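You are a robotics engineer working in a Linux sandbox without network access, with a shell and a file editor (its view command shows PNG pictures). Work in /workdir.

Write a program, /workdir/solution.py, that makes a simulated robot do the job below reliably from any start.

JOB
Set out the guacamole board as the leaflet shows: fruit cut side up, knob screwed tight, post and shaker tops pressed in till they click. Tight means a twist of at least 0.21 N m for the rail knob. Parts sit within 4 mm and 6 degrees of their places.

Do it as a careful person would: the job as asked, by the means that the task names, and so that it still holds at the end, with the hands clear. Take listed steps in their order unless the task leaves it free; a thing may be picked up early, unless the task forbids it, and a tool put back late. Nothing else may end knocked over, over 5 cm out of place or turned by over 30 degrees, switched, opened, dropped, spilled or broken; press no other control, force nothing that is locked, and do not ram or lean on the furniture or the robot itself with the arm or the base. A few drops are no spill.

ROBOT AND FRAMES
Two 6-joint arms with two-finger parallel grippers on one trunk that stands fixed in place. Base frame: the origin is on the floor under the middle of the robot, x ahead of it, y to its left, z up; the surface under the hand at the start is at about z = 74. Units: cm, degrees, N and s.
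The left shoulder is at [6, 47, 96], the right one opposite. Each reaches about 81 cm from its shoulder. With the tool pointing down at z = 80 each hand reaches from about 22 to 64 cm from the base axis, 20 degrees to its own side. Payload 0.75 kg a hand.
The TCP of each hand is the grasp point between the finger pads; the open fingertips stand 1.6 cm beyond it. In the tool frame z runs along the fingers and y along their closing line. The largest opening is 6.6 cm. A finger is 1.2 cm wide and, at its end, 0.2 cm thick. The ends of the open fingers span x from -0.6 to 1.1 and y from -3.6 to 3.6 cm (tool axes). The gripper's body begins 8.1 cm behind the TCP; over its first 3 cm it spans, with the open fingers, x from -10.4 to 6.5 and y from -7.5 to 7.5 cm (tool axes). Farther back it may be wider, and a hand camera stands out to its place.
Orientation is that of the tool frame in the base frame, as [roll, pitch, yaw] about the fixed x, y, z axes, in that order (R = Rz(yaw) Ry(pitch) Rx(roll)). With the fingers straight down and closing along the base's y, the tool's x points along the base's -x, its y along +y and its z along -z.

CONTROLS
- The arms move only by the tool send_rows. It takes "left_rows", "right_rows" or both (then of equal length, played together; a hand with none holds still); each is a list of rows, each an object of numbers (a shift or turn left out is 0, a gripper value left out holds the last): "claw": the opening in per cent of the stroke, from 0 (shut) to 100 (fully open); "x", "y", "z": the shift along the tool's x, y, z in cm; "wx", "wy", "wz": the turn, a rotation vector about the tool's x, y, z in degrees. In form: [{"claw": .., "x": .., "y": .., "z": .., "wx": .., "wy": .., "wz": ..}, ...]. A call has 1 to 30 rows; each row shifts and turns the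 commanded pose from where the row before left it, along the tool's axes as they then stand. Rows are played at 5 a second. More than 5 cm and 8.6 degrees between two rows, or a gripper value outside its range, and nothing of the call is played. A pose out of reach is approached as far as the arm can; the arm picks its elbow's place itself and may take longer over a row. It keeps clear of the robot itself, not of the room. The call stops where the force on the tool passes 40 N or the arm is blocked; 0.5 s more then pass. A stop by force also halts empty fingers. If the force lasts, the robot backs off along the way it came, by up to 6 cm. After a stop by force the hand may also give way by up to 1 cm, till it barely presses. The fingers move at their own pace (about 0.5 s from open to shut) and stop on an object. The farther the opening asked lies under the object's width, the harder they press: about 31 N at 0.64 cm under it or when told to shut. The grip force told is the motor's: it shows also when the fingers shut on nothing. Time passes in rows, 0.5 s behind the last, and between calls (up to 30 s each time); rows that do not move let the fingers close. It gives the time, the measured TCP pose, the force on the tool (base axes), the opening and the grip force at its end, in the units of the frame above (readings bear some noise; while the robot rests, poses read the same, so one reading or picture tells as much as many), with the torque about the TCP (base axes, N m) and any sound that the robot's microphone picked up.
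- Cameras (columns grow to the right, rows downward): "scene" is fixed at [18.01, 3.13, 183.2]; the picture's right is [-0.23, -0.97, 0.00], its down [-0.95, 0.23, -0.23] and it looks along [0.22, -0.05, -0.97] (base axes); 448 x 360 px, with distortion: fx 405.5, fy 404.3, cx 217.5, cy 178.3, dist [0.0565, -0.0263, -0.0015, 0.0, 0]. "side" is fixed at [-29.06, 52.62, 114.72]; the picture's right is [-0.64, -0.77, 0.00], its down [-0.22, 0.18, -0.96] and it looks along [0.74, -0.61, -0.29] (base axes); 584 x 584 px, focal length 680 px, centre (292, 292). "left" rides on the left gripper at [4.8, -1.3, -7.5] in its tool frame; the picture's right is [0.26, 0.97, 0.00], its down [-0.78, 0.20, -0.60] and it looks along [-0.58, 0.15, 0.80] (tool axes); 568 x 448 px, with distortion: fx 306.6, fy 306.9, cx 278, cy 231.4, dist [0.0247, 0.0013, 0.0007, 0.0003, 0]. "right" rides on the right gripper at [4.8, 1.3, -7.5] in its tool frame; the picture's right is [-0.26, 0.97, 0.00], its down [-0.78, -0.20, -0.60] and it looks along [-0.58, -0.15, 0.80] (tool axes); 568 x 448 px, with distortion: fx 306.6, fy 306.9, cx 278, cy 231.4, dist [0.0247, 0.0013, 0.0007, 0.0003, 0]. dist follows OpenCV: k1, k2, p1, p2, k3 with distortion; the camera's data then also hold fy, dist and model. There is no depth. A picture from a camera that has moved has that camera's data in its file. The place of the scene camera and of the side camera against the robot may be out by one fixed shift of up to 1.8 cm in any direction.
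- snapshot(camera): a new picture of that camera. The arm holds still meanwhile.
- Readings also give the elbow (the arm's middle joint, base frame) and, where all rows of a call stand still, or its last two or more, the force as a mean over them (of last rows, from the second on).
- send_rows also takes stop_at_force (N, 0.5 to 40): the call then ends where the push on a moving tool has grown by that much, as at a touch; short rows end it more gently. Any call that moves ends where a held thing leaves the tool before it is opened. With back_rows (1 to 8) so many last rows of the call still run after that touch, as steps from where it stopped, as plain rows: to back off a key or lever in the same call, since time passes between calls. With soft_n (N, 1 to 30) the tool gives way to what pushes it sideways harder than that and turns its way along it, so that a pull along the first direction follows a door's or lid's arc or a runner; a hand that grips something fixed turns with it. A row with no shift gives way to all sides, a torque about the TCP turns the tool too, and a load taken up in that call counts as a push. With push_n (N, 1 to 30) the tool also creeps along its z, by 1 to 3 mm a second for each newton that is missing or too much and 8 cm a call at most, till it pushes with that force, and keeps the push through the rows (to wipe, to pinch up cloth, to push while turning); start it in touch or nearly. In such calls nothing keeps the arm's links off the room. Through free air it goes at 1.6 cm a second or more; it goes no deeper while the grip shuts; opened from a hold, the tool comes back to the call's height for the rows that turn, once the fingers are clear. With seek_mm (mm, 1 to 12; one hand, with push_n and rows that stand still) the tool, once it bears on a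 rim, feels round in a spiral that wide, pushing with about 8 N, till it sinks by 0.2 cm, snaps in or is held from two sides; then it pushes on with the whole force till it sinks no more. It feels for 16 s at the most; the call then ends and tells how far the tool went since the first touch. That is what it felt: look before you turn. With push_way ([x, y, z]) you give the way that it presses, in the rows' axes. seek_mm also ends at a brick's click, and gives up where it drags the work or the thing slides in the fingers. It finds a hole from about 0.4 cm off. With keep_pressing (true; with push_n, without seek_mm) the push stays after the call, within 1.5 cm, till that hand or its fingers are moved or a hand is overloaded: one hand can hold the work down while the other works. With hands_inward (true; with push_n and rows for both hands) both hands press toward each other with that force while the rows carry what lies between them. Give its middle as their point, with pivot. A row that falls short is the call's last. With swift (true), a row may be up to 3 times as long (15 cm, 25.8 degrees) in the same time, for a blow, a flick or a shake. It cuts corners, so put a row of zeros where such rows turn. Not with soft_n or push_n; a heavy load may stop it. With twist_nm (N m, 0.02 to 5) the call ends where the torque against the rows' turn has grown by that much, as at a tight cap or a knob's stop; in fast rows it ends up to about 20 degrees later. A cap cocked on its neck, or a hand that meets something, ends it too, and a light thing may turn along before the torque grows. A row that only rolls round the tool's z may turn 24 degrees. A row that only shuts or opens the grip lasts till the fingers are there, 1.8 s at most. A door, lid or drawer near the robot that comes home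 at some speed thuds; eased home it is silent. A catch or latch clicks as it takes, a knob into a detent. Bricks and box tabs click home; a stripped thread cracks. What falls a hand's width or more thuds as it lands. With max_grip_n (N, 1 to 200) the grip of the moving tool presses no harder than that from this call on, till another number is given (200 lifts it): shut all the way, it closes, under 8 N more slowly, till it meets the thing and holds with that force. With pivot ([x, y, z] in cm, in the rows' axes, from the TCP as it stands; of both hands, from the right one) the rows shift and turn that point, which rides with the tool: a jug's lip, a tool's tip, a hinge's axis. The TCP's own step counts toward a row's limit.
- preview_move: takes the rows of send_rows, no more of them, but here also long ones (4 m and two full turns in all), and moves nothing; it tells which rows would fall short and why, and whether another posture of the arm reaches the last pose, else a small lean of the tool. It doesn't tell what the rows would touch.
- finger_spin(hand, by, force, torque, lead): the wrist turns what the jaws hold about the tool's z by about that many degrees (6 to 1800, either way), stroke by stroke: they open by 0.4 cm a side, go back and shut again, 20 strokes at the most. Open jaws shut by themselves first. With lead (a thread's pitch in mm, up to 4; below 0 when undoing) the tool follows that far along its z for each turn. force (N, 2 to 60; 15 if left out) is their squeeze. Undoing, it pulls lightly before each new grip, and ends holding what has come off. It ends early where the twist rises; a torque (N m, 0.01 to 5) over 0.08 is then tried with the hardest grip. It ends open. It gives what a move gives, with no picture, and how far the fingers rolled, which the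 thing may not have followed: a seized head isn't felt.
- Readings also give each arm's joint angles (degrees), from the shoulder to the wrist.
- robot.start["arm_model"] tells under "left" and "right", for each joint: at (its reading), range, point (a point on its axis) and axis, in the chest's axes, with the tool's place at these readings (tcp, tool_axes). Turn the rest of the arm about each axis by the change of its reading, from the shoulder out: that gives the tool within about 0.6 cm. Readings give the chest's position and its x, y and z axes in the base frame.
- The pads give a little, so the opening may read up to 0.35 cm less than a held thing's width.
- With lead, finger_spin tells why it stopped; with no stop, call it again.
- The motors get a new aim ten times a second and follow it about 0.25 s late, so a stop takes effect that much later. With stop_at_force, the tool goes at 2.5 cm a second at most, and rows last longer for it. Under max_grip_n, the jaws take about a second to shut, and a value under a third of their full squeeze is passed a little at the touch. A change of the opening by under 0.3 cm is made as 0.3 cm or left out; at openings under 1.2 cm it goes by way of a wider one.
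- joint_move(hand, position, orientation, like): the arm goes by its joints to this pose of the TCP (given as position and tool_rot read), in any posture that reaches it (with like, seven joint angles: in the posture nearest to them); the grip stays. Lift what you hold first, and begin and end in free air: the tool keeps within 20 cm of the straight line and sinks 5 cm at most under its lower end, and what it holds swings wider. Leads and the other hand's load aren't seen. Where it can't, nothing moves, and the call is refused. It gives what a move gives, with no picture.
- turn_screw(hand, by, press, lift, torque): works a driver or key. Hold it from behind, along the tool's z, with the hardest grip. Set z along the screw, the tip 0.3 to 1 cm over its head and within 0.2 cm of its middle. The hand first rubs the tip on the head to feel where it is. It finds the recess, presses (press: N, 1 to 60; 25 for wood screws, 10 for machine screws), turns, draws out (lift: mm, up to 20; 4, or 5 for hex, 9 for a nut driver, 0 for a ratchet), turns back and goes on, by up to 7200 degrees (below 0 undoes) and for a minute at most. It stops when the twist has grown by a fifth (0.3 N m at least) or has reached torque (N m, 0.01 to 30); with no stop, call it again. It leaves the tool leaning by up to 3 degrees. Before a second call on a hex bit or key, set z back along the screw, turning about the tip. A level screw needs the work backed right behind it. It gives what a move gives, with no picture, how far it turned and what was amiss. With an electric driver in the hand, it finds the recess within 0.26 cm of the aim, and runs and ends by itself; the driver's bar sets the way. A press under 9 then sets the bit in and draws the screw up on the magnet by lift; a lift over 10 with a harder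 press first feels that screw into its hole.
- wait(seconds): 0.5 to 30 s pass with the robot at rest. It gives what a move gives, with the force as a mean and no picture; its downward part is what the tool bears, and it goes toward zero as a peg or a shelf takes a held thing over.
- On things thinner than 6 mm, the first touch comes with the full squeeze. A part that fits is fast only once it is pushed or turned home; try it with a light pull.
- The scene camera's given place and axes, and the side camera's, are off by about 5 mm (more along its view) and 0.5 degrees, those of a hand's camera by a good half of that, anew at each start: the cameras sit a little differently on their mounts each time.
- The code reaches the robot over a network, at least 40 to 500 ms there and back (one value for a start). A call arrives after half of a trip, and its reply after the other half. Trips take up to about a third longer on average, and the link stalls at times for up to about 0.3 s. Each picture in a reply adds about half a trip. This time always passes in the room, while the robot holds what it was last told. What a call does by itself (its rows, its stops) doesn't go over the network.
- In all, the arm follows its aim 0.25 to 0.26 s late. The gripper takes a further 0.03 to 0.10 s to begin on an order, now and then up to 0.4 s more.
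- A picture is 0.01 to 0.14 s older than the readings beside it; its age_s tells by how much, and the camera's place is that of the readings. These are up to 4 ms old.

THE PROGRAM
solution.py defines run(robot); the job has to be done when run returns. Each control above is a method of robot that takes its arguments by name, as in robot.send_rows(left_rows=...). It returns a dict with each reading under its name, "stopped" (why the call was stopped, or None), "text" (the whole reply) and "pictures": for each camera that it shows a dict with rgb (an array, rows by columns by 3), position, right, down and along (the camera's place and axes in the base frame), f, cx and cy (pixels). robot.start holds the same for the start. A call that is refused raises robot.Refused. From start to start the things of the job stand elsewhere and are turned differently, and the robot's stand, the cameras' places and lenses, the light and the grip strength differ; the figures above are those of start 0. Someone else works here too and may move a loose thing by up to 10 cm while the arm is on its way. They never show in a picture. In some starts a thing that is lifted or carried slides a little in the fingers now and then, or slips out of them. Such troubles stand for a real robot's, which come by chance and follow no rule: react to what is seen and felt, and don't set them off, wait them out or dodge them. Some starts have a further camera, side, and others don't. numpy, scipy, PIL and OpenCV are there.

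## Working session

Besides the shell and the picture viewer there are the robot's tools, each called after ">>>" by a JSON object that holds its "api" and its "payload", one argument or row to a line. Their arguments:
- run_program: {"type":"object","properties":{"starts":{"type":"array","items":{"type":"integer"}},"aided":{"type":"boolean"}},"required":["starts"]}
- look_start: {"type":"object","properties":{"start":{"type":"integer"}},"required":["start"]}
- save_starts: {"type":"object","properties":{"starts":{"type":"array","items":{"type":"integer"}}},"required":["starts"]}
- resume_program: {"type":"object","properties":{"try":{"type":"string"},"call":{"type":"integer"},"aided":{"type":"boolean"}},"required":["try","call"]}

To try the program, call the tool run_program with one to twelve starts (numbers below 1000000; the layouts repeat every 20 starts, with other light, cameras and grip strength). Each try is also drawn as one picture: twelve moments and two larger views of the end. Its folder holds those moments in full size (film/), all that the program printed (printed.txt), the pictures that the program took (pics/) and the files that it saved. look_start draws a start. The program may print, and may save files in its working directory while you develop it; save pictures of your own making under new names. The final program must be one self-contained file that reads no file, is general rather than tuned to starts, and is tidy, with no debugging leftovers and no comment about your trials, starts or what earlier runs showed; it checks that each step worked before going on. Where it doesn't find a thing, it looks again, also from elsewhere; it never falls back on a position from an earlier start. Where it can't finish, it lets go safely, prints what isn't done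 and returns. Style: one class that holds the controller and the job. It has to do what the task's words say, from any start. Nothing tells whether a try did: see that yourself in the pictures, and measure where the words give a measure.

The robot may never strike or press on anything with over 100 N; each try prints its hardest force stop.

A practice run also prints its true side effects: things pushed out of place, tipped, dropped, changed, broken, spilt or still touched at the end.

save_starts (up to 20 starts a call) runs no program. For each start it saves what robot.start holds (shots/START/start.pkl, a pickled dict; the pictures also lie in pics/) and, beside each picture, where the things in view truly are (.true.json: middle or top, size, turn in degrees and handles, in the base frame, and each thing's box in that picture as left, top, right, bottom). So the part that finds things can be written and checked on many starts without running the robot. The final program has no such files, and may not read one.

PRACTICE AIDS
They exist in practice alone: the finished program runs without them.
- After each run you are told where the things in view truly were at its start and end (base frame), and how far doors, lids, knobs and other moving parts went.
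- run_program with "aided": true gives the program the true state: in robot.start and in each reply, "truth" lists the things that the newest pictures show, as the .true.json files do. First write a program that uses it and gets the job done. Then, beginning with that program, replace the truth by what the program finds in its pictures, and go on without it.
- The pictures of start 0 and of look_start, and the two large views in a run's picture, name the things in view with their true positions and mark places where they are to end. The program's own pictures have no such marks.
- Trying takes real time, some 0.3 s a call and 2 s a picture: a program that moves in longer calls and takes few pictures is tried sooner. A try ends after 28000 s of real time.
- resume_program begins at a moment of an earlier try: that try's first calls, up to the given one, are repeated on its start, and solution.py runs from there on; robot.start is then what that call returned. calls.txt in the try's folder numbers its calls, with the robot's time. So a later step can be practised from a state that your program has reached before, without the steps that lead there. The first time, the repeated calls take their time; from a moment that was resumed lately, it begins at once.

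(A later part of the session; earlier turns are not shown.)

```bash
cd /workdir && cat src/b_shape.py
```

```text
# ---------------------------------------------------------------- shapes of the parts

def circle(radius=1., centre=(0, 0), count=36):
    angles = np.arange(count) * 2 * np.pi / count
    return centre + radius * np.c_[np.cos(angles), np.sin(angles)]


def oblong(half_x=1., half_y=1., centre=(0, 0), corner=0.):
    angles = np.radians(np.linspace(0, 90, 7) if corner else [45])
    return centre + np.vstack([
        np.multiply(signs, (half_x - corner, half_y - corner))
        + corner * np.c_[np.cos(angles + k * np.pi / 2), np.sin(angles + k * np.pi / 2)]
        for k, signs in enumerate(((1, 1), (-1, 1), (-1, -1), (1, -1)))])


def egg(half_x, half_y, centre=(0, 0), taper=.23, fullness=.1):
    """An avocado's outline, with the pointed end toward +y."""
    x, y = circle(count=48).T
    return centre + np.c_[half_x * x * (1 - taper * y + fullness * y * y), half_y * y]


def spread(starts, ends, spacing):
    """Points spread evenly along segments, with each one's direction and segment number."""
    counts = np.maximum(1, np.round(norm(ends - starts, axis=1) / spacing)).astype(int)
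    which = np.repeat(np.arange(len(starts)), counts)
    share = np.concatenate([(np.arange(n) + .5) / n for n in counts])[:, None]
    return starts[which] + share * (ends - starts)[which], unit(ends - starts)[which], which


def piece(section, *profile, at=(0, 0)):
    """A convex section that is scaled by a profile of (scale, height) pairs."""
    scales, heights = np.array(profile, float).T
    sides = unit(np.roll(section, -1, 0) - section) @ np.array([[0, -1], [1, 0]])
    rings = np.array([np.c_[at + s * section, np.full(len(section), z)] for s, z in profile])
    return Record(at=np.array(at), scales=scales, heights=heights, rings=rings, sides=sides,
                  extents=(sides * section).sum(1), round=np.ptp(norm(section, axis=1)) < 1e-6 and len(section) > 8)


def solid(*pieces, hollows=(), marks=(), spacing=.35, core=None, **facts):
    """A part's model: its pieces and hollows, the lines marked on its top, and all edges that may show.

    Its core is some points inside it, at which a picture shows the part's colour from any side.
    """
    edges = []
    for p in pieces:
        onward = np.roll(p.rings, -1, 1)
        faces = unit(np.cross(onward[:-1] - p.rings[:-1], p.rings[1:] - p.rings[:-1]))
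        lid = np.broadcast_to(UP, faces[:1].shape)
        stack = np.concatenate([-lid, faces, lid])
        for group in ((p.rings, onward, stack[:-1], stack[1:]),
                      (p.rings[:-1], p.rings[1:], faces, np.roll(faces, 1, 1))):
            starts, ends, one, other = (g.reshape(-1, 3) for g in group)
            points, ways, which = spread(starts, ends, spacing)
            edges.append(np.stack([points, ways, one[which], other[which]]))
    height = max(p.heights[-1] for p in pieces)
    for mark in marks:
        ring = np.c_[mark, np.full(len(mark), height)]
        points, ways, _ = spread(ring, np.roll(ring, -1, 0), min(spacing, .45))
        edges.append(np.stack([points, ways, UP + 0 * ways, UP + 0 * ways]))
    points, ways, one, other = np.concatenate(edges, 1)
    corners = np.vstack([p.rings[:, ::1 + len(p.sides) // 18].reshape(-1, 3) for p in pieces])
    if core is None:
        core = .6 * corners[::1 + len(corners) // 17] + .24 * height * UP
    return Record(pieces=pieces, hollows=hollows, points=points, ways=ways, one=one, other=other,
                  height=height, corners=corners, core=core,
                  sharp=((one * other).sum(1) < .8) | (one[:, 2] * other[:, 2] == 1),
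                  radius=norm(corners[:, :2], axis=1).max(), **facts)


def piece_distance(p, points):
    flat, z = points[..., :2] - p.at, points[..., 2]
    scale = np.interp(z, p.heights, p.scales)
    if p.round:
        aside = np.hypot(flat[..., 0], flat[..., 1]) - scale
    else:
        aside = (flat @ p.sides.T - scale[..., None] * p.extents).max(-1)
    above = np.maximum(z - p.heights[-1], p.heights[0] - z)
    return np.hypot(np.maximum(aside, 0), np.maximum(above, 0)) + np.minimum(np.maximum(aside, above), 0)


def distance(shape, points):
    """How far points (in the part's frame) lie outside the part; below zero inside."""
    outside = np.min([piece_distance(p, points) for p in shape.pieces], 0)
    return np.max([outside] + [-piece_distance(p, points) for p in shape.hollows], 0)


def outline(shape, pose, eye):
    """Points and directions of the edges that show from the eye."""
    sight = unit(carry(inv(pose), eye) - shape.points)
    one, other = (sight * shape.one).sum(1) > 0, (sight * shape.other).sum(1) > 0
    shown = np.flatnonzero((one != other) | (shape.sharp & one))
    if len(shape.pieces) > 1:
        rays = shape.points[shown, None] + sight[shown, None] * np.geomspace(.08, 5, 14)[:, None]
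        shown = shown[distance(shape, rays).min(1) > -.02]
    ways = np.where(shape.sharp[shown, None], shape.ways[shown],
                    unit(np.cross(shape.one[shown] + shape.other[shown], sight[shown])))
    return carry(pose, shape.points[shown]), ways @ pose[:3, :3].T


def holds(width, point, leans=range(-150, 151, 5), yaws=(0,), depth=.7, cant=0., cost=0.):
    """Ways to pinch a part at a point that lies some depth behind the fingertips, as tool poses in its frame."""
    return [Record(width=width, cost=cost,
                   pose=level(point, yaw) @ pose_of(turn=(cant, 0, 0)) @ tool_pose((0, 0, 0), 0, lean)
                   @ pose_of(depth * UP - FINGERTIP)) for lean in leans for yaw in yaws]


FINGERTIP = np.array([.3, 0., 1.55])
TABLE, TRAY_FLOOR, THICKNESS = 74., .5, 2.35
RAIL_X, RAIL_Z = 7.8, 2.2
CUP_Y = {'onion cup': 10.9, 'tomato cup': 4.7, 'cilantro cup': -4.7, 'chili cup': -10.9}
POT_AT = {'salt pot': (-2.2, -10.), 'pepper pot': (-2.2, -15.)}
LIME_AT = ((-8.2, -8.8), (-8.2, -14.8))
AVOCADO_AT = ((-.8, 11.25), (-8., 11.25))
PESTLE_AT, MORTAR_AT = (1.6, -6.4), (-4.2, 0.)
FLAT_SPOTS = ((1.5, -1.5), (1.5, 1.5), (1.5, 4.8), (-8.8, 4.3), (-8.6, -3.8), (-4.8, 6.3))
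FEET = -circle(3., count=3)
ROUND, SQUARE = circle(), oblong()

BOARD = solid(
    piece(oblong(11.48, 18, corner=1.6), (1, -2.2), (1, 0)), spacing=1.,
    marks=[circle(2.3, (RAIL_X, y)) for y in CUP_Y.values()] + [oblong(.55, 2.6, (4.1, y)) for y in CUP_Y.values()]
    + [oblong(.83, .83, (RAIL_X, 0)), circle(1.47, PESTLE_AT, 28)]
    + [circle(1.77, at) for at in POT_AT.values()] + [circle(2.16, at) for at in LIME_AT]
    + [circle(1, MORTAR_AT + foot, 24) for foot in FEET] + [egg(2.2, 3.3, at) for at in AVOCADO_AT])
RAIL = solid(piece(oblong(2.9, 14, corner=1.2), (1, 0), (1, 1.2)), spacing=.6, period=180, mass=.08,
             marks=[circle(2.27, (0, y)) for y in CUP_Y.values()] + [oblong(.85, .85)],
             hollows=[piece(ROUND, (2.27, -9), (2.27, 9), at=(0, y)) for y in CUP_Y.values()])
POST = solid(piece(SQUARE, (.7, 0), (.8, .1), (.8, 1)), piece(SQUARE, (1.21, 1), (1.21, 3.2)),
             piece(SQUARE, (.8, 3.2), (.8, 4.2), (.65, 4.37)),
             piece(circle(count=16), (.39, 4.37), (.39, 5.62), (.3, 5.72)),
             core=np.c_[circle(.12, count=8), (4.8, 5.4) * 4], spacing=.25, period=90, mass=.02)
KNOB = solid(piece(ROUND, (1.26, 0), (1.26, .3), (.7, .6)), piece(ROUND, (.7, .6), (.7, 2.05)),
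             piece(ROUND, (1.5, 2.05), (1.5, 3.4), (1.23, 3.7)), spacing=.25, period=0, mass=.05)
CUP = solid(piece(ROUND, (1.85, 0), (2., .15), (2.16, 5.23)), marks=[circle(1.86)], period=0, mass=.06)
MORTAR = solid(piece(circle(count=60), (2.4, 1.22), (4.32, 2.33), (5.04, 3.91), (5.3, 5.8)),
               *[piece(circle(count=16), (.35, 0), (.65, .15), (.83, .5), (.9, 2.1), at=foot) for foot in FEET],
               hollows=[piece(ROUND, (2, 2.2), (3.2, 2.9), (4, 4.2), (4.44, 5.8), (4.44, 20))],
               marks=[circle(4.44, count=60)], spacing=.45, period=120, mass=.4)
PESTLE = solid(piece(ROUND, (.8, 0), (1.25, .3), (1.42, .7), (.92, 6.5), (.8, 6.8), (.4, 7)),
               period=0, mass=.07)
POT = solid(piece(ROUND, (1.58, 0), (1.68, .1), (1.71, 4.2)), marks=[circle(1.42)], period=0, mass=.04)
TOP = solid(piece(ROUND, (1.35, 0), (1.35, .7)), piece(ROUND, (1.73, .7), (1.75, 1.6), (1.52, 2)), period=0, mass=.02)
LIME = solid(piece(ROUND, (1.1, 0), (1.8, .65), (2.23, 1.45), (2.48, 2.73)), marks=[circle(2.11)], period=0, mass=.04)
AVOCADO = solid(piece(egg(2.59, 3.97, taper=.27, fullness=.12), (.42, 0), (.72, .65), (.9, 1.45), (1, 2.7)),
                marks=[circle(1.61, (0, -1.03), 28)], spacing=.45, period=360, mass=.07)
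TRAY = solid(piece(oblong(15.5, 11.5, corner=1.5), (1, 0), (1, 1.1)), marks=[oblong(15, 11, corner=1)],
             hollows=[piece(oblong(14.9, 10.9), (1, TRAY_FLOOR), (1, 30))], spacing=1.2, period=180)
LEAFLET = solid(piece(oblong(.15, 21.1), (1, 0), (1, 29.8)), spacing=1.5, period=360)

# How each part may be held, and with how many newtons.
HOLDS = {
    RAIL: (31, holds(5.1, (0, 0, .95), range(0, 41, 5), depth=.4)
           + [hold for y in (7.84, -7.84) for hold in holds(1.9, (0, y, .95), range(0, 61, 5), depth=.4, cost=2)]),
    POST: (31, holds(2.4, (0, 0, 2.5)) + holds(.75, (0, 0, 5.3), range(-120, 121, 10), range(0, 90, 15), .5, cost=4)),
    KNOB: (31, holds(2.9, (0, 0, 3.))),
    CUP: (31, holds(4.3, (0, 0, 4.65))),
    MORTAR: (31, [hold for turn in range(10, 61, 10) for side in (1, -1)      # with one foot in the camera's view
                  for hold in holds(1.1, rot((0, 0, turn * side)) @ (0, 4.65 * side, 5), range(25, 46, 5),
                                    (turn * side,), 1.4, -14 * side)]),
    PESTLE: (31, holds(2., (0, 0, 5.6), depth=1.)),
    POT: (31, holds(3.3, (0, 0, 3.4), depth=1.)),
    TOP: (31, holds(3.45, (0, 0, 1.6), depth=.6)),
    LIME: (4, holds(5., (0, 0, 2.6), depth=1.2)),
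    AVOCADO: (4, holds(5.2, (0, -.8, 2.6), yaws=(90, -90), depth=1.3))}

# Cuts through a finger: z, least and most x, and its inner and outer y from the fingertip's face.
FINGER = np.array([[1.55, -.16, .82, 0, .26], [-2, -1.43, 1.54, .36, 1.78], [-3, -1.8, 1.75, .46, 2.25],
                   [-4.4, -2.3, 2., .6, 3.5], [-6, -2.8, 2.3, .75, 3.6]])
CAMERA_MOUNT = {'left': pose_of((4.82, -1.27, -7.5), (-31.13, -24., 72.4)),
                'right': pose_of((4.82, 1.27, -7.5), (-25.66, -33.4, 100.78))}


def grasps_of(shape):
    """A part's holds from all sides that look alike: tables of tool poses in its frame, of widths and of costs."""
    sides = [level((0, 0, 0), yaw) for yaw in range(0, 360, shape.period or 10)]
    return [np.array([[value(hold, side) for side in sides] for hold in HOLDS[shape][1]])
            for value in (lambda hold, side: side @ hold.pose, lambda hold, _: hold.width, lambda hold, _: hold.cost)]


def finger_cuts(width):
    """The corners of both fingers' cuts in the tool frame: finger, cut, corner, xyz."""
    return np.array([[[(x, sign * (width / 2 + y), z) for x in xs for y in ys]
                      for z, xs, ys in ((c[0], c[1:3], c[3:]) for c in FINGER)] for sign in (1, -1)])


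def hand_points(width):
    """Points all over the hand in the tool frame, fingers first."""
    cuts = finger_cuts(width)
    fingers = spread(cuts[:, :-1].reshape(-1, 3), cuts[:, 1:].reshape(-1, 3), .8)[0]
    return np.vstack([cuts[:, 0].reshape(-1, 3), fingers, grid((-3.2, 3.2), span(7.6, 1.9), (-7.7, -11)),
                      grid((-10.8, -7, 6.9), span(3.2, 1.6), (-7.7, -11)), grid((5.2,), span(2.6, 1.3), (-6.3,)),
                      grid((-4, 4), (-4, 0, 4), (-15, -19, -23))])


def finger_edges(width):
    lines = np.array([[(.811, .014, 1.54), (-.153, .014, 1.54)], [(-.153, .014, 1.54), (-2.136, .561, -4)],
                      [(.811, .252, 1.54), (1.538, 1.773, -2)]]) + (0, width / 2, 0)
    lines = np.vstack([lines, lines * (1, -1, 1)])
    return spread(lines[:, 0], lines[:, 1], .15)[:2]


# The things on the table, each with its lightness and two hues.
THINGS = (('leaflet', LEAFLET, None), ('tray', TRAY, None), ('tray', TRAY, None), ('rail', RAIL, None),
          ('mortar', MORTAR, (-.42, .04, .04)), ('onion cup', CUP, (-.05, .33, 0)),
          ('tomato cup', CUP, (-.36, .85, .53)), ('cilantro cup', CUP, (-.42, -.3, .35)),
          ('lime', LIME, (.39, -.06, .42)), ('lime', LIME, (.39, -.06, .42)),
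          ('avocado', AVOCADO, (.16, .04, .5)), ('avocado', AVOCADO, (.16, .04, .5)),
          ('chili cup', CUP, (-.28, .36, .95)), ('knob', KNOB, (.15, .25, .72)),
          ('pestle', PESTLE, (-.54, .06, .08)), ('pepper pot', POT, (-.6, .1, .13)),
          ('salt pot', POT, (.47, .05, .06)), ('shaker top', TOP, (.3, .04, .05)),
          ('shaker top', TOP, (.3, .04, .05)), ('post', POST, (-.05, .3, .74)))

# The leaflet's steps: the thing, its place on the board, and the heights above that place at which it meets a rim.
STEPS = (('post', (RAIL_X, 0, -1), [1]), ('rail', (RAIL_X, 0, RAIL_Z), [2.5, 1.15]), ('knob', (RAIL_X, 0, 4.15), [.55]),
         *[(name, (RAIL_X, y, 0), [RAIL_Z + RAIL.height]) for name, y in CUP_Y.items()],
         ('mortar', (*MORTAR_AT, -1), [.9]), ('pestle', (*PESTLE_AT, -1), [.9]),
         *[(name, (*at, -1), [1]) for name, at in POT_AT.items()],
         *[('shaker top', (*at, 2.5), [.7]) for at in POT_AT.values()],
         *[('lime', (*at, -1), [.1]) for at in LIME_AT], *[('avocado', (*at, -1), [.1]) for at in AVOCADO_AT])


def stances(shape, fallen=False):
    """The ways a thing may stand, or lie, on a surface at the origin."""
    if shape in (LEAFLET, TRAY):
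        return [level((0, 0, 0), yaw) @ pose_of(turn=(0, 30 * (shape is LEAFLET), 0)) for yaw in span(15, 2.5)]
    if shape is RAIL:
        return [level((0, 0, 0), yaw) for yaw in span(90, 3) if (abs(yaw) > 15) == fallen]
    if not fallen:
        return [level((0, 0, 0), yaw) for yaw in np.arange(0, shape.period or 1, 15)]
    if shape.height < 1.5 * shape.radius:
        return [pose @ pose_of(shape.height * UP, (0, 180, 0)) for pose in stances(shape)]
    lying = [pose_of(turn=(0, 90, 0)) @ level(-shape.core.mean(0) * UP, roll)
             for roll in np.arange(0, shape.period or 1, 45)]
    return [level((0, 0, -lowest(shape, pose)), yaw) @ pose for pose in lying for yaw in range(0, 360, 20)]


def lowest(shape, pose):
    return carry(pose, shape.corners)[:, 2].min()


def middle_of(shape, pose):
    return carry(pose, (0, 0, shape.height / 2))
```

```bash
cd /workdir && cat src/d_ctl.py
```

```text
# ---------------------------------------------------------------- the controller and the job

STIFFNESS = np.array([4.1, 4.1, 4.2, 1.5, 2., .6])     # N m for each degree that a joint is held back
SAG = np.array([0, .165, .15, .1, .1, 0])              # degrees for each N m of weight
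STICK = np.array([.27, .15, .2, .12, .15, .3])         # degrees that a joint trails by friction,
STICK_BY_LOAD = np.array([0, .09, .08, 0, 0, 0])       # and as much more for each N m of weight
LOWEST_ANGLES, HIGHEST_ANGLES = (-120, -130, 20, -150, 10, -168), (120, -10, 150, 150, 115, 168)
# Some points of the hand that must stay ahead of the robot's body or above it.
KNUCKLES, BODY_FRONT, BODY_TOP = np.array([(5, 0, -16.8), (0, 8, -10), (0, -8, -10), (-8, 0, -10)]), 16.3, 95.
# Expected errors of an arm's readings: joint zeros, joint give, shift of the base, twist of the hand.
ARM_SLACK = np.r_[1., 1., 1.5, 3.5, 3., 3., [.08] * 4, [.5] * 3, [.05] * 3, [.25] * 3]
# Where each hand looks from at first: its place in the board's frame (y to its own side), yaw and lean.
VIEWPOINTS = ((-18, 10, 16, -25, 0), (-10, 18, 14, -65, 10), (-24, 27, 18, 0, 0), (-20, 39, 18, -10, 0),
              (-6, 38, 18, -25, 5), (-4, 27, 17, 10, 15), (-4, 16, 16, 15, 20))
CELL, MAP_CORNER = .2, np.array([0., -70.])
MARGINS, MARGIN_COSTS = (.2, .6, 1., 1.8), np.array([30., 3., 1., .4])
LEG_COST, NEVER = 5., 1e3
SNUG, TIGHT = .13, .3                                   # N m against the knob's turn


class Job:
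    """Holds what is known of the arms and the parts, and works through the leaflet's steps."""

    def __init__(self, robot):
        self.robot = robot
        self.reading, self.stopped = robot.start, None
        self.things = [Record(name=name, shape=shape, paint=paint, pose=None, lost_at=None, place=None, done=False,
                              clicked=False, bad_grips=[], bad_sightings=[]) for name, shape, paint in THINGS]
        self.steps = []
        for name, at, entries in STEPS:
            thing = next(thing for thing in self.things if thing.name == name and thing.place is None)
            thing.place, thing.entries = level(at), entries
            self.steps.append(thing)
        self.post, self.rail, self.knob = self.steps[:3]
        self.catch = self.post                              # the part whose catch would be heard just now
        self.scene_pose = self.scene_colours = self.rail_home = None
        self.errors = np.zeros(3 + 2 * len(ARM_SLACK))      # the board's x, y and yaw, then both arms' errors
        self.doubt = np.diag(np.r_[2., 2., 1., ARM_SLACK, ARM_SLACK]**2)
        self.left, self.right = self.arms = [
            Record(side=side, sign=sign, share=slice(3 + k * len(ARM_SLACK), 3 + (k + 1) * len(ARM_SLACK)),
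                   told_mount=inv(self.read_pose(side)) @ make_view(robot.start['pictures'][side], side).told,
                   mount=CAMERA_MOUNT[side], command=None, heading=np.zeros(6), trail=np.zeros((2, 6)),
                   held=None, grip=None, pinch=0., origin=None, trim=np.zeros(6), trim_at=np.zeros(3),
                   read=self.read_pose(side))
            for k, (side, sign) in enumerate((('left', 1), ('right', -1)))]

    # ------------------------------------------------------------ where the hands truly are

    def read_pose(self, side):
        turn = Rotation.from_euler('xyz', self.reading[side + '_tool_rot'], degrees=True).as_matrix()
        return pose_of(self.reading[side + '_position'], turn)

    def width(self, arm):
        return self.reading[arm.side + '_width']

    def board(self, errors=None):
        x, y, yaw = (self.errors if errors is None else errors)[:3]
        return level((x, y, TABLE + THICKNESS), yaw)

    @staticmethod
    def weight(arm, joints):
        return weight_torques(arm.side, joints, arm.held.shape.mass if arm.held else 0.)

    def modelled(self, arm, read, errors):
        """The tool's true pose that a reading stands for, given the arms' errors."""
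        own, joints = errors[arm.share], joints_of(arm.side, read)
        joints = joints + own[:6] + np.r_[0, own[6:10], 0] * self.weight(arm, joints)
        return shifted(chain(arm.side, joints)[0], own[10:13]) @ twist(own[13:])

    @staticmethod
    def trim(arm, pose):
        """What the last picture showed beyond the model; it fades with the distance from there."""
        return twist(arm.trim * np.exp(-(norm(pose[:3, 3] - arm.trim_at) / 8)**2), pose[:3, 3])

    def tool(self, arm):
        pose = self.modelled(arm, arm.read, self.errors)
        return self.trim(arm, pose) @ pose

    def joints_for(self, arm, pose):
        """The joint readings at which the tool truly has this pose."""
        own = self.errors[arm.share]
        joints = joints_of(arm.side, shifted(inv(self.trim(arm, pose)) @ pose @ inv(twist(own[13:])), -own[10:13]))
        joints = joints - own[:6]
        return joints - np.r_[0, own[6:10], 0] * self.weight(arm, joints)

    def leeway(self, arm, poses):
        """Degrees left to the nearest joint limit or stretched joint; below zero a pose is ruled out."""
        joints = joints_of(arm.side, poses) - self.errors[arm.share][:6]
        x, _, z = np.moveaxis(poses[..., :3, :3] @ KNUCKLES.T + poses[..., :3, 3:], -2, 0)
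        return np.minimum(np.minimum(joints - LOWEST_ANGLES, HIGHEST_ANGLES - joints).min(-1),
                          4 * np.maximum(x - BODY_FRONT, z - BODY_TOP).min(-1))

    def shift_board(self, errors):
        """Takes new errors, and moves what stands on the board along with it."""
        for thing in self.known():
            if self.ground(thing.pose[:3, 3]) == TABLE + THICKNESS:
                thing.pose = self.board(errors) @ inv(self.board()) @ thing.pose
        self.errors = errors

    def learn_errors(self, arm, tool, firmness):
        """A Kalman update of the board's place and the arms' errors from a tool pose seen against the board."""
        seen, errors = inv(self.board()) @ tool, self.errors
        noise = 4 * inv(firmness + 1e-4 * np.eye(6)) + np.diag([.04] * 3 + [.1] * 3)**2

        def miss(guess):
            return difference(self.board(guess) @ seen, self.modelled(arm, arm.read, guess))

        for _ in range(2):
            now, slopes = miss(errors), np.zeros((6, len(errors)))
            for k in np.r_[:3, arm.share]:
                slopes[:, k] = (now - miss(errors + .01 * np.eye(len(errors))[k])) / .01
            gain = self.doubt @ slopes.T @ inv(slopes @ self.doubt @ slopes.T + noise)
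            errors = self.errors + gain @ (now + slopes @ (errors - self.errors))
        self.shift_board(errors)
        self.doubt = self.doubt - gain @ slopes @ self.doubt
        arm.trim = np.diag([.04] * 3 + [.1] * 3)**2 @ inv(noise) @ miss(errors)
        arm.trim_at = tool[:3, 3]

    # ------------------------------------------------------------ moving

    def ask(self, control, **arguments):
        """Calls one of the robot's controls, and heeds a catch that is heard to take or to let go."""
        try:
            reply = getattr(self.robot, control)(**arguments)
        except self.robot.Refused as refusal:
            raise InterruptedError(f'the robot refused a call: {refusal}') from refusal
        for sound in re.findall('snap|pop', str(reply.get('heard'))):
            self.catch.clicked = sound == 'snap'
        return reply

    def call(self, control, **arguments):
        self.reading = self.ask(control, **arguments)
        for arm in self.arms:
            arm.read = self.read_pose(arm.side)
            if arm.held:
                arm.held.pose = self.tool(arm) @ arm.grip
        return self.reading

    def check_hold(self, arm):
        if arm.held and self.width(arm) < min(.5 * arm.pinch, 1):
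            thing, arm.held = arm.held, None
            self.lose(thing)
            raise InterruptedError(f'the {thing.name} slipped out of the fingers')

    def lead(self, arm, joints, heading):
        """How far each joint's command must lie from its aim, against weight and, when heading on, friction."""
        weight = self.weight(arm, joints)
        learnt = arm.trail[0] * (1 - heading) / 2 + arm.trail[1] * (1 + heading) / 2
        return heading * (STICK + STICK_BY_LOAD * abs(weight)) - SAG * weight + learnt

    def rest(self, arm):
        """Sets a known command under which the arm stays where it is."""
        joints = joints_of(arm.side, arm.read)
        arm.heading = np.zeros(6)
        command = chain(arm.side, joints + self.lead(arm, joints, arm.heading))[0]
        self.call('joint_move', hand=arm.side, position=command[:3, 3].tolist(),
                  orientation=Rotation.from_matrix(command[:3, :3]).as_euler('xyz', degrees=True).tolist(),
                  like=list(self.reading[arm.side + '_joint angles']))
        arm.command = command

    def send(self, arm, commands, widths=None, **options):
        """Plays commanded poses (and openings) as rows. False if the robot stopped them."""
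        rows = []
        for k, command in enumerate(commands):
            change = difference(command, arm.command)
            count = int(max(norm(change[:3]) / 4.9, norm(change[3:]) / 8.4)) + 1
            for _ in range(count):
                step = inv(arm.command) @ twist(change / count, arm.command[:3, 3]) @ arm.command
                values = np.round(np.r_[step[:3, 3], rotvec(step)], 2)
                rows.append(dict(zip(('x', 'y', 'z', 'wx', 'wy', 'wz'), values.tolist())))
                if widths is not None:
                    rows[-1]['claw'] = float(np.clip(100 * widths[min(k, len(widths) - 1)] / STROKE, 0, 100))
                arm.command = arm.command @ pose_of(values[:3], values[3:])
        for first in range(0, len(rows), 30):
            reply = self.call('send_rows', **{arm.side + '_rows': rows[first:first + 30]}, **options)
            self.stopped = reply['stopped'] or 'out of reach' in reply['text']
            if self.stopped:
                note('STOPPED', self.reading['stopped'])  #DBG
                self.rest(arm)
            self.check_hold(arm)
            if self.stopped:
                return False
        return True

    def follow(self, arm, path, width=None, **options):
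        """Takes the tool through true poses, one a row, with each joint led through its friction."""
        start = joints_of(arm.side, arm.read)
        aims = np.array([start] + [self.joints_for(arm, pose) for pose in path])
        beyond = joints_of(arm.side, arm.command) - start - self.lead(arm, start, arm.heading)
        commands, turned_at, farthest = [], start, start
        for aim in aims[1:]:
            turning = (abs(aim - farthest) > .05) & ((aim - farthest) * arm.heading <= 0)
            turned_at = np.where(turning, farthest, turned_at)
            arm.heading = np.where(turning, np.sign(aim - farthest), arm.heading)
            farthest = np.where((aim - farthest) * arm.heading > 0, aim, farthest)
            beyond = np.where(turning, 0, np.clip(beyond, -.5, .5))
            lead = self.lead(arm, aim, arm.heading) + beyond * np.exp(-abs(aim - start).max() / 10)
            commands.append(chain(arm.side, aim + lead)[0])
        if not self.send(arm, commands, None if width is None else [width], **options):
            return False
        miss = aims[-1] - joints_of(arm.side, arm.read)
        trace_move(arm, aims[-1], aims[-1] - turned_at, lead + miss, self.weight(arm, aims[-1]), miss, aims[-1] - aims[-2])  #DBG
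        if abs(miss).max() < 1.5:
            for joint in np.flatnonzero(abs(aims[-1] - turned_at) > 1):
                arm.trail[int(arm.heading[joint] > 0), joint] += .25 * np.clip(miss[joint], -.4, .4)
        return True

    @staticmethod
    def line(start, *goals, pace=3.5):
        """Poses along straight lines through the goals, about pace cm apart and closer at both ends."""
        stops = [start, *goals]
        changes = [difference(goal, pose) for pose, goal in zip(stops, goals)]
        marks = np.cumsum([0] + [max(norm(c[:3]) / pace, norm(c[3:]) / min(7.5, 4 * pace), 1e-6) for c in changes])
        count = int(np.ceil(marks[-1] + min(1.4, marks[-1])))
        speeds = np.minimum(1, np.minimum((np.arange(count) + 1) / 2, (np.arange(count)[::-1] + .8) / 2.5))
        path = []
        for mark in np.cumsum(speeds) / speeds.sum() * marks[-1]:
            leg = min(np.searchsorted(marks, mark) - 1, len(changes) - 1)
            share = (mark - marks[leg]) / (marks[leg + 1] - marks[leg])
            path.append(twist(share * changes[leg], stops[leg][:3, 3]) @ stops[leg])
        return path

    def move(self, arm, *goals, pace=3.5, **options):
        return self.follow(arm, self.line(self.tool(arm), *goals, pace=pace), **options)

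    def steer(self, arm, point, shift):
        """The tool pose that has a point of the tool shifted while the wrist's joints stay as they are."""
        joints, place = joints_of(arm.side, arm.read), carry(self.tool(arm), point)
        _, axes, places = chain(arm.side, joints)
        joints[:3] += np.linalg.solve(np.radians(np.cross(axes[:3], place - places[:3])).T, shift)
        pose = self.modelled(arm, chain(arm.side, joints)[0], self.errors)
        return self.trim(arm, pose) @ pose

    def settle(self, arm, point, target, within):
        """Nudges waist and elbow till the shoulder alone would lower a point of the tool onto the target."""
        extra = np.zeros(6)
        for _ in range(6):
            joints = joints_of(arm.side, arm.read)
            _, axes, places = chain(arm.side, joints)
            place = carry(self.tool(arm), point)
            slopes = np.radians(np.cross(axes[:3], place - places[:3]))
            step = np.linalg.solve(slopes.T, target - place)
            miss = step * norm(np.cross(slopes, unit(slopes[1])), axis=1)
            note('   settle', miss[::2], place[2] - target[2])  #DBG
            if norm(miss) < within:
                return
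            step = np.r_[step.clip(-2, 2) * (abs(miss) > .6 * within), 0, 0, 0]
            aim, arm.heading = joints + step, np.zeros(6)
            extra *= extra * step > 0
            nudged, eased = aim + self.lead(arm, aim, np.sign(step)) + extra, aim + self.lead(arm, aim, arm.heading)
            self.send(arm, [chain(arm.side, command)[0] for command in ((nudged + eased) / 2, nudged, nudged, eased)])
            extra += .6 * (aim - joints_of(arm.side, arm.read))

    def lower(self, arm, point, height):
        """Lowers a point of the tool to a height by the shoulder alone, since the other joints then stay put."""
        joints, place = joints_of(arm.side, arm.read), carry(self.tool(arm), point)
        turn = np.degrees(max(place[2] - height, 0) / norm((place - SHOULDER[arm.side])[:2]))
        arm.heading = np.eye(6)[1]
        first = joints + self.lead(arm, joints, arm.heading)
        self.send(arm, [chain(arm.side, first + angle * arm.heading)[0]
                        for angle in np.linspace(0, turn, 3 + int(turn / .6))])

    def press(self, arm, force):
        """Presses straight down for a moment, each joint's command lying as far ahead as its share asks."""
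        joints = joints_of(arm.side, arm.read)
        push = joint_torques(arm.side, joints, -force * UP) / STIFFNESS
        joints = joints + self.lead(arm, joints, np.zeros(6))
        if self.send(arm, [chain(arm.side, joints + share * push)[0] for share in (.2, .4, .6, .8, .9, 1, 1)]):
            note('   pressed', force, self.reading[arm.side + '_contact_force'], joints_of(arm.side, arm.read) - joints + self.lead(arm, joints, np.zeros(6)))  #DBG
            self.rest(arm)

    # ------------------------------------------------------------ looking

    def find_mount(self, arm, view):
        """Finds where the hand's camera sits, from the open fingers' edges in its picture."""
        points, ways = finger_edges(self.width(arm))
        view.pose = CAMERA_MOUNT[arm.side]
        shifts = grid(span(.7, .06), span(.7, .06), span(1.2, .12)) @ view.pose[:3, :3].T
        best = shifts[sweep(view, cv2.GaussianBlur(view.field, (0, 0), 1.5), points, ways, shifts).argmax()]
        found = fit(lambda pose, _: (carry(pose, points), ways), pose_of(best), [(view, view.free)],
                    [.3] * 3 + [.2] * 3, view.pose[:3, 3])
        note('mount', arm.side, found.quality, found.pose[:3, 3])  #DBG
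        if found.quality > .7:
            arm.mount = inv(found.pose) @ view.pose
        return found.quality > .7

    def mask_for(self, view):
        """The pixels in which no known part hides the board."""
        mask = view.free.copy()
        for thing in self.known():
            if thing.shape not in (TRAY, LEAFLET):
                blot(mask, view, carry(thing.pose, thing.shape.corners), 3 if view.near else 1)
        return mask

    def fit_board(self, view, centre, starts, slack, windows):
        """Fits the board, with the rail once that is fast on it, to a picture."""
        mask = self.mask_for(view)

        def edges_of(pose, eye):
            points, ways = outline(BOARD, pose, eye)
            at = pixels(view, points)
            shown = sample(mask, at, cv2.INTER_NEAREST) == sample(view.free, at, cv2.INTER_NEAREST)
            moved = pose @ inv(self.board())
            return np.vstack([points[shown], carry(moved, more)]), np.vstack([ways[shown], more_ways @ moved[:3, :3].T])

        more = more_ways = np.zeros((0, 3))
        if self.knob.done:
            more, more_ways = self.edges(self.rail, self.rail.pose, view.pose[:3, 3])
        return max((fit(edges_of, start, [(view, view.free)], slack, centre, windows) for start in starts),
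                   key=lambda found: found.support)

    def board_guesses(self, view, poses, shifts, blur):
        """The few best matches of the board among some poses, each tried at many shifts."""
        field = cv2.GaussianBlur(view.field * self.mask_for(view)[..., None], (0, 0), blur)
        ranked = []
        for pose in poses:
            points, ways = outline(BOARD, pose, view.pose[:3, 3])
            scores = sweep(view, field, points[::3], ways[::3], shifts)
            ranked.append((scores.max(), shifted(pose, shifts[scores.argmax()])))
        return [pose for _, pose in sorted(ranked, key=lambda entry: -entry[0])[:4]]

    def find_board(self, view):
        """Finds the board anywhere on the table in a picture from a fixed camera."""
        poses = [level((50, 0, TABLE + THICKNESS), yaw) for yaw in span(40, 2)]
        guesses = self.board_guesses(view, poses, grid(span(20, .4), span(30, .4), [0]), 1)
        found = self.fit_board(view, guesses[0][:3, 3], guesses, [1, 1, 1.5, .3, .3, 2], (3, 3, 2, 2))
        note('board', found.quality, found.seen, found.pose[:3, 3], yaw_of(found.pose))  #DBG
        return found.pose if found.quality > .35 else None

    def find_grip(self, arm, view):
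        """Measures how the held thing lies in the fingers."""
        def edges_of(grip, eye):
            points, ways = self.edges(thing, tool @ grip, carry(tool, eye))
            return carry(inv(tool), points), ways @ tool[:3, :3]

        def fitted(grip):
            found = fit(edges_of, grip, [(view, view.free)], [.2, .06, .2, 2, 6, 2], centre, (12, 9, 6, 4, 3, 2, 2))
            moved = found.pose @ inv(arm.grip)
            found.merit = found.quality - norm(np.r_[(carry(moved, centre) - centre) * (.06, .2, .06),
                                                     rotvec(moved) * (.006, .002, .006)])
            return found

        thing, tool, centre, view.pose = arm.held, self.tool(arm), FINGERTIP - .5 * UP, arm.mount
        best = fitted(arm.grip)
        for x, z, turn in sorted(grid(span(.5, .5), span(.5, .5), span(24, 12)), key=lambda g: norm(g / (1, 1, 20)))[1:]:
            if best.merit < .68:
                best = max(best, fitted(twist(np.r_[x, 0, z, 0, turn, 0], centre) @ arm.grip), key=lambda f: f.merit)
        note('   grip', best.quality, best.seen, difference(best.pose, arm.grip))  #DBG
        grip = fitted(best.pose).pose if best.merit > .33 else arm.grip
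        view.pose = tool @ arm.mount
        thing.pose = self.turned_right(thing, view, tool @ grip, tool @ arm.grip)
        arm.grip = inv(tool) @ thing.pose

    def hand_view(self, arm, picture):
        """A hand camera's picture with its true pose, checked against the board wherever that shows."""
        view = make_view(picture, arm.side)
        arm.read, arm.trim = view.told @ inv(arm.told_mount), np.zeros(6)
        view.pose = arm.mount
        for finger in finger_cuts(self.width(arm)):
            for cut in range(len(finger) - 1):
                blot(view.free, view, finger[cut:cut + 2].reshape(-1, 3), 4)
        tool = self.tool(arm)
        if arm.held:
            self.find_grip(arm, view)
        view.pose, view.anchored, centre = tool @ arm.mount, False, tool[:3, 3]
        unsure = np.diag(self.doubt)[arm.share][3:6].sum() > 2
        slack = [1.] * 3 + [3.] * 3 if unsure else [.15] * 3 + [.4] * 3
        found = self.fit_board(view, centre, [self.board()], slack, (8, 5, 3, 2, 2))
        if found.seen > .2 and (unsure or found.quality < .55):
            turns = grid(*[span(6, 3) if unsure else span(1.5, 1.5)] * 3)
            poses = [twist(np.r_[0, 0, 0, turn], centre) @ self.board() for turn in turns]
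            shifts = grid(span(3.5, .25), span(3.5, .25), [0]) if unsure else grid(*[span(1.5, .15)] * 2, span(.4, .4))
            other = self.fit_board(view, centre, self.board_guesses(view, poses, shifts, 2.5), [1.] * 3 + [3.] * 3,
                                   (12, 9, 7, 5, 4, 3, 2, 2))
            if other.quality > .55 and other.support > 1.1 * found.support:
                found = other
                self.doubt[:3, :3] += np.diag([.3, .3, .5])**2
        if found.quality > .55 and found.support > (100 if unsure else 40 if found.quality < .8 else 20):
            view.anchored = True
            note('   innov', difference(self.board() @ inv(found.pose) @ tool, tool))  #DBG
            self.learn_errors(arm, self.board() @ inv(found.pose) @ tool, found.firmness)
            view.pose = self.tool(arm) @ arm.mount
            if arm.held:
                arm.held.pose = self.tool(arm) @ arm.grip
        view.arm, view.read, view.board = arm, arm.read, self.board()
        note('  view', arm.side, view.anchored, 'q', found.quality, 'seen', found.seen, 'sup', found.support, unsure)  #DBG
        trace_view(self, view, picture, arm)  #DBG
        return view

    def look(self, arm):
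        return self.hand_view(arm, self.ask('snapshot', camera=arm.side)['pictures'][arm.side])
```

```bash
cd /workdir && cat src/e_see.py
```

```text
    # ------------------------------------------------------------ finding the parts

    def known(self, *but):
        return [thing for thing in self.things if thing.pose is not None and thing not in but]

    @staticmethod
    def lose(thing):
        thing.lost_at, thing.pose = thing.pose[:3, 3], None

    def bodies(self, *but):
        """Shape and pose of all that stands on the table."""
        return [(BOARD, self.board())] + [(thing.shape, thing.pose) for thing in self.known(*but)]

    def ground(self, place):
        """The height of the board, tray or table under a place."""
        for shape, pose in self.bodies():
            if shape in (BOARD, TRAY) and (abs(carry(inv(pose), place)[:2]) < shape.corners[:, :2].max(0)).all():
                return TABLE + (THICKNESS if shape is BOARD else TRAY_FLOOR)
        return TABLE

    def unhidden(self, thing, points, eye):
        """Which points of a thing no other thing hides from the eye."""
        shown = np.ones(len(points), bool)
        if len(points):
            beams = points[:, None] + unit(eye - points)[:, None] * np.geomspace(.15, 16, 22)[:, None]
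            for shape, pose in self.bodies(thing):
                local = carry(inv(pose), beams)
                inside = ((local > shape.corners.min(0)) & (local < shape.corners.max(0))).all(2)
                if shape is not TRAY and inside.any():
                    inside[inside] = distance(shape, local[inside]) < 0
                    shown &= ~inside.any(1)
        return shown

    def edges(self, thing, pose, eye):
        points, ways = outline(thing.shape, pose, eye)
        shown = self.unhidden(thing, points, eye)
        return points[shown], ways[shown]

    def measure(self, thing, views, pose, slack, windows=(6, 4, 3, 2, 2)):
        """Fits a thing's model to pictures from a rough pose; its merit tells how well edges and colour agree."""
        found = fit(lambda now, eye: self.edges(thing, now, eye), pose, [(view, view.free) for view in views],
                    slack, middle_of(thing.shape, pose), windows)
        core, likes = carry(found.pose, thing.shape.core), [.5]
        for view in views:
            at = pixels(view, core[self.unhidden(thing, core, view.pose[:3, 3])])
            at = at[sample(view.free, at, cv2.INTER_NEAREST) > 0]
            likes.extend(likeness(sample(view.colour, at), thing.paint))
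        found.like = np.mean(likes)  #DBG
        found.merit = found.quality * min(1, np.mean(likes) / .4) * found.support / (found.support + 4)
        return found

    def candidates(self, thing, views, tiles, poses, count=3):
        """The best matches of a thing, standing in one of the poses, round some places on the table."""
        shape, ranked = thing.shape, []
        shifts = grid(*[span(3, .3) if thing.paint else span(6, .4)] * 2, [0])
        likes = [likeness(view.colour, thing.paint) * view.free for view in views]
        fields = [cv2.GaussianBlur(view.field * view.free[..., None], (0, 0), 2 if view.near else .7) for view in views]
        for tile in tiles:
            tile = np.r_[tile[:2], TABLE if shape in (TRAY, LEAFLET) else self.ground(tile)]
            sights, colour, weight = [], 0, .2
            for view, like, field in zip(views, likes, fields):
                core = carry(poses[0], shape.core) + tile
                if rays(view, tile)[2] > 4 and (not view.near or norm(view.pose[:3, 3] - tile) < 50):
                    share = swept(view, view.free, core, shifts).mean(1)
                    if share.any():
                        sights.append((view, field))
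                        colour, weight = colour + swept(view, like, core, shifts).mean(1), weight + share
            colour = np.minimum(1, colour / weight / .5) * self.vacant(thing, tile + shifts)
            for pose in poses if colour.max() > .45 else ():
                pose, score = shifted(pose, tile), 0
                for view, field in sights:
                    points, ways = outline(shape, pose, view.pose[:3, 3])
                    some = slice(None, None, 1 + len(points) // 70)
                    score = score + sweep(view, field, points[some], ways[some], shifts)
                score = score / (weight + .8) * colour
                ranked.append((score.max(), shifted(pose, shifts[score.argmax()])))
        best = []
        for _, pose in sorted(ranked, key=lambda entry: -entry[0]):
            if len(best) < count and all(norm(difference(pose, other) / (1, 1, 1, 25, 25, 25)) > 1 for other in best):
                best.append(pose)
        return best

    def vacant(self, thing, places):
        """Which places no other known thing of the same kind or size takes up."""
        free = np.ones(len(places), bool)
        for sighting in thing.bad_sightings[-3:]:
            free &= norm(places[:, :2] - sighting[:2], axis=1) > 1.2
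        for other in self.known(thing):
            if other.shape is thing.shape or (thing.paint and other.paint and other.shape is not MORTAR):
                apart = norm(places[:, :2] - middle_of(other.shape, other.pose)[:2], axis=1)
                free &= apart > .5 * (thing.shape.radius + other.shape.radius)
        return free

    def search(self, thing, views, around=None, reach=15):
        """Looks for a thing in pictures, all over the table or around a place. True if it is found."""
        step = 5.4 if thing.paint else 11
        if around is None:
            tiles = grid(span(28, step), span(55, step), [0]) + self.board()[:3, 3]
        else:
            tiles = grid(span(reach, step), span(reach, step), [0]) + around
        found = []
        for fallen in (False, True):
            for pose in self.candidates(thing, views, tiles, stances(thing.shape, fallen), 6 if fallen else 3):
                close = [view for view in views if not view.near or norm(view.pose[:3, 3] - pose[:3, 3]) < 50]
                tilt = .3 if thing.paint is None else 8 if fallen else 3
                found.append(self.measure(thing, close, pose, [.4, .4, .25, tilt, tilt, 8]))
                found[-1].merit -= .05 * fallen
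            found.sort(key=lambda entry: -entry.merit)
            if found and found[0].merit > .5:
                break
        self.last = found  #DBG
        note('search', thing.name, [(round(float(f.merit), 2), round(float(f.like), 2)) for f in found[:3]], found and found[0].pose[:3, 3])  #DBG
        if not found or found[0].merit < .35:
            return False
        thing.pose = levelled(found[0].pose)
        return True

    def feet_scores(self, mortar, view, pose, turns):
        """How well the mortar's feet match a picture, for each of some turns about its axis."""
        field, scores = cv2.GaussianBlur(view.field * view.free[..., None], (0, 0), 1.2), []
        for turn in turns:
            points, ways = self.edges(mortar, pose @ level((0, 0, 0), turn), view.pose[:3, 3])
            low = carry(inv(pose), points)[:, 2] < 1.15
            scores.append((sweep(view, field, points[low], ways[low], np.zeros((1, 3)))[0] - .1) * low.sum())
        return np.array(scores)

    def turned_right(self, thing, view, pose, before):
        """A newly fitted pose. The mortar's bowl tells nothing of its turn, which is taken from its feet or kept."""
        if thing.shape is not MORTAR:
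            return pose
        pose, turns = pose @ level((0, 0, 0), -yaw_of(inv(before) @ pose)), span(15, 1)
        scores = np.convolve(self.feet_scores(thing, view, pose, turns), (.25, .5, .25), 'same') - .03 * abs(turns)
        note('   feet', turns[scores.argmax()], scores.max())  #DBG
        return pose @ level((0, 0, 0), turns[scores.argmax()] * (scores.max() > 1.2))

    def refind(self, thing, views):
        """Measures a thing anew in close pictures, upright unless it clearly leans. True if it is still about there."""
        if not views:
            return False
        shifts, scores = grid(span(1.5, .15), span(1.5, .15), span(.4, .4)), 0
        for view in views:
            points, ways = self.edges(thing, thing.pose, view.pose[:3, 3])
            field = cv2.GaussianBlur(view.field * view.free[..., None], (0, 0), 3)
            scores = scores + sweep(view, field, points, ways, shifts)
        shifts, found = [np.zeros(3), shifts[np.argmax(scores)]], []
        if thing is self.rail and not self.sits(thing):     # its holes look alike
            shifts += [shifts[1] + along * thing.pose[:3, 1] for along in (-9.4, -6.2, 6.2, 9.4)]
        for shift, (pose, tilt) in product(shifts, ((levelled(thing.pose), .3), (thing.pose, 5))):
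            one = self.measure(thing, views, shifted(pose, shift), [.4, .4, .15, tilt, tilt, 4], (12, 9, 6, 4, 3, 2, 2))
            if tilt < 1:
                one.pose = levelled(one.pose)
            one.merit = (one.quality * one.support / (one.support + 4) - .01 * tilt
                         - min(.08, norm((one.pose - thing.pose)[:3, 3] * (.03, .03, .1))))
            found.append(one)
        best = max(found, key=lambda entry: entry.merit)
        note('  refind', thing.name, np.array([f.merit for f in found]), difference(best.pose, thing.pose), 'like', best.like)  #DBG
        if best.merit > .36:
            thing.pose = self.turned_right(thing, views[-1], best.pose, thing.pose)
            trace_things(self, views[-1])  #DBG
        return best.merit > .36

    def park(self, arm):
        goal = tool_pose((12, 22 * arm.sign, 98), -50 * arm.sign)
        if norm(difference(goal, self.tool(arm))[:3]) > 5:
            self.travel(arm, goal, STROKE)

    def view_at(self, arm, pose):
        """A list with the picture from a pose of the hand; it is empty if the hand can't get there."""
        with suppress(InterruptedError):
            self.travel(arm, pose, STROKE)
            return [self.look(arm)]
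        return []

    def view_from(self, arm, place, yaw, lean):
        """A picture with the hand at a place, leaning more where the reach asks for it."""
        for extra in range(0, 40, 5):
            if self.leeway(arm, tool_pose(place, yaw, lean + extra)) > 5:
                return self.view_at(arm, tool_pose(place, yaw, lean + extra))
        return []

    def look_round(self, thing, place, elevation, away, count):
        """Pictures of a place from about that elevation, from sides where a hand has room and the sight is free."""
        arm = min(self.arms, key=lambda arm: norm(place - SHOULDER[arm.side]))
        tools = np.array([tool_pose((0, 0, 0), yaw, 53 - elevation + extra)
                          for yaw in range(0, 360, 10) for extra in (-8, 0, 8, 16, 24, 32)])
        tools[:, :3, 3] = place - tools[:, :3, :3] @ carry(arm.mount, away * unit(np.array([0, -.15, 1])))
        eyes = (tools @ arm.mount)[:, :3, 3]
        sides, leeway = unit(eyes - place), self.leeway(arm, tools)
        room = -self.intrusion(self.relief(), tools, hand_points(STROKE))[:, -1]
        costs = (np.exp(-leeway.clip(0) / 5) + 4 * abs(np.arcsin(sides[:, 2]) - np.radians(elevation))
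                 + abs(joints_of(arm.side, tools) - joints_of(arm.side, self.tool(arm))).max(1) / 150
                 + NEVER * ((leeway < 1) | (room < 1.3)))
        around = place + np.c_[circle(2, count=6), [.3] * 6]
        for k in np.flatnonzero(costs < NEVER):
            costs[k] -= 3 * self.unhidden(thing, around, eyes[k]).mean()
        views = []
        self.park(self.arms[arm is self.left])
        for _ in range(count + 2):
            best = costs.argmin()
            if len(views) == count or costs[best] > NEVER / 2:
                break
            views += self.view_at(arm, tools[best])
            costs += 3 * np.exp(-(norm(sides - sides[best], axis=1) / .6)**2)
        return views

    def find_feet(self, mortar):
        """Finds how the mortar is turned; its feet only show from low down."""
        turns, scores = np.arange(-60, 60, 2), 0
        for view in self.look_round(mortar, carry(mortar.pose, UP), 20, 21, 2):
            if self.refind(mortar, [view]):
                unturned = mortar.pose @ level((0, 0, 0), -yaw_of(mortar.pose))
                scores = scores + self.feet_scores(mortar, view, unturned, turns)
                mortar.pose = unturned @ level((0, 0, 0), turns[scores.argmax()])
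                note('feet', turns[scores.argmax()], scores[::3].round())  #DBG
                trace_things(self, view)  #DBG
        if np.isscalar(scores):
            self.lose(mortar)

    def scene_view(self):
        """A picture from the fixed camera, with the hands out of its way."""
        for arm in self.arms:
            self.park(arm)
        picture = self.ask('snapshot', camera='scene')['pictures']['scene']
        view = make_view(picture, 'scene')
        if self.scene_pose is not None:
            view.pose = self.scene_pose
        trace_view(self, view, picture, None)  #DBG
        return view

    def glance(self):
        """Sees from above whether the board or a waiting part has been moved, and finds it anew if so."""
        view = self.scene_view()
        found = self.fit_board(view, self.board()[:3, 3], [self.board()], [.5, .5, .01, .01, .01, 2], (3, 3, 2, 2))
        note('glance board', found.quality, found.change)  #DBG
        board = found.pose if found.quality > .35 else self.find_board(view)
        if board is not None and norm(difference(board, self.board())[[0, 1, 5]] / (.8, .8, 2.5)) > 1:
            self.shift_board(np.r_[board[:2, 3], yaw_of(board), self.errors[3:]])
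            self.doubt[:3, :3] += np.diag([.5, .5, 1.])**2
        changes, self.scene_colours = norm(view.colour - self.scene_colours, axis=2), view.colour
        note('glance', [(t.name, round(float(x), 2)) for t in self.known() if not t.done and t.place is not None and (x := sample(changes, pixels(view, carry(t.pose, t.shape.points))).mean()) > .06])  #DBG
        for thing in self.steps:
            if thing.pose is not None and not thing.done:
                if sample(changes, pixels(view, carry(thing.pose, thing.shape.points))).mean() > .13:
                    self.inspect(thing)
                    if thing.pose is None:
                        self.hunt(thing)

    def overview(self, shift=(0, 0, 0), turn=0):
        """Pictures of the whole table from both hands, from their viewpoints shifted and turned."""
        views = []
        for arm in self.arms[::-1]:
            self.park(self.arms[arm is self.left])
            for *place, yaw, lean in VIEWPOINTS:
                place = carry(self.board(), np.add(place, shift) * (1, arm.sign, 1))
                views += self.view_from(arm, place, (yaw + turn) * arm.sign, lean)
        for view in views:
            if view.anchored:
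                view.pose = self.board() @ inv(view.board) @ view.pose
            else:
                view.pose = self.modelled(view.arm, view.read, self.errors) @ view.arm.mount
        return views

    def hunt(self, thing):
        """Looks again for a thing, from ever more sides: round its last place, then all over. True if it is found."""
        if thing.lost_at is not None:
            place = np.r_[thing.lost_at[:2], self.ground(thing.lost_at) + 2]
            if self.search(thing, self.look_round(thing, place, 55, 30, 3) + [self.scene_view()], place, 16):
                return True
        for shift, turn in (((5, 0, -2), 25), ((2, 6, 0), -25)):
            if self.search(thing, self.overview(shift, turn) + [self.scene_view()]):
                return True
            thing.bad_sightings.clear()
        return False

    def survey(self):
        """Finds the board, gauges both arms against it, and finds the parts."""
        for arm in self.arms:
            self.find_mount(arm, make_view(self.robot.start['pictures'][arm.side], arm.side))
            self.rest(arm)
        scene = self.scene_view()
        board = self.find_board(scene)
        self.errors[:3] = *board[:2, 3], yaw_of(board)
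        views = self.overview() + [scene]
        self.scene_pose = scene.pose = self.board() @ inv(board) @ scene.pose
        for thing in self.things:
            self.search(thing, views)
        scene.entry.update(pose=scene.pose, board=self.board()); trace_things(self, scene)  #DBG
        self.scene_colours, self.rail_home = scene.colour, self.rail.pose
```

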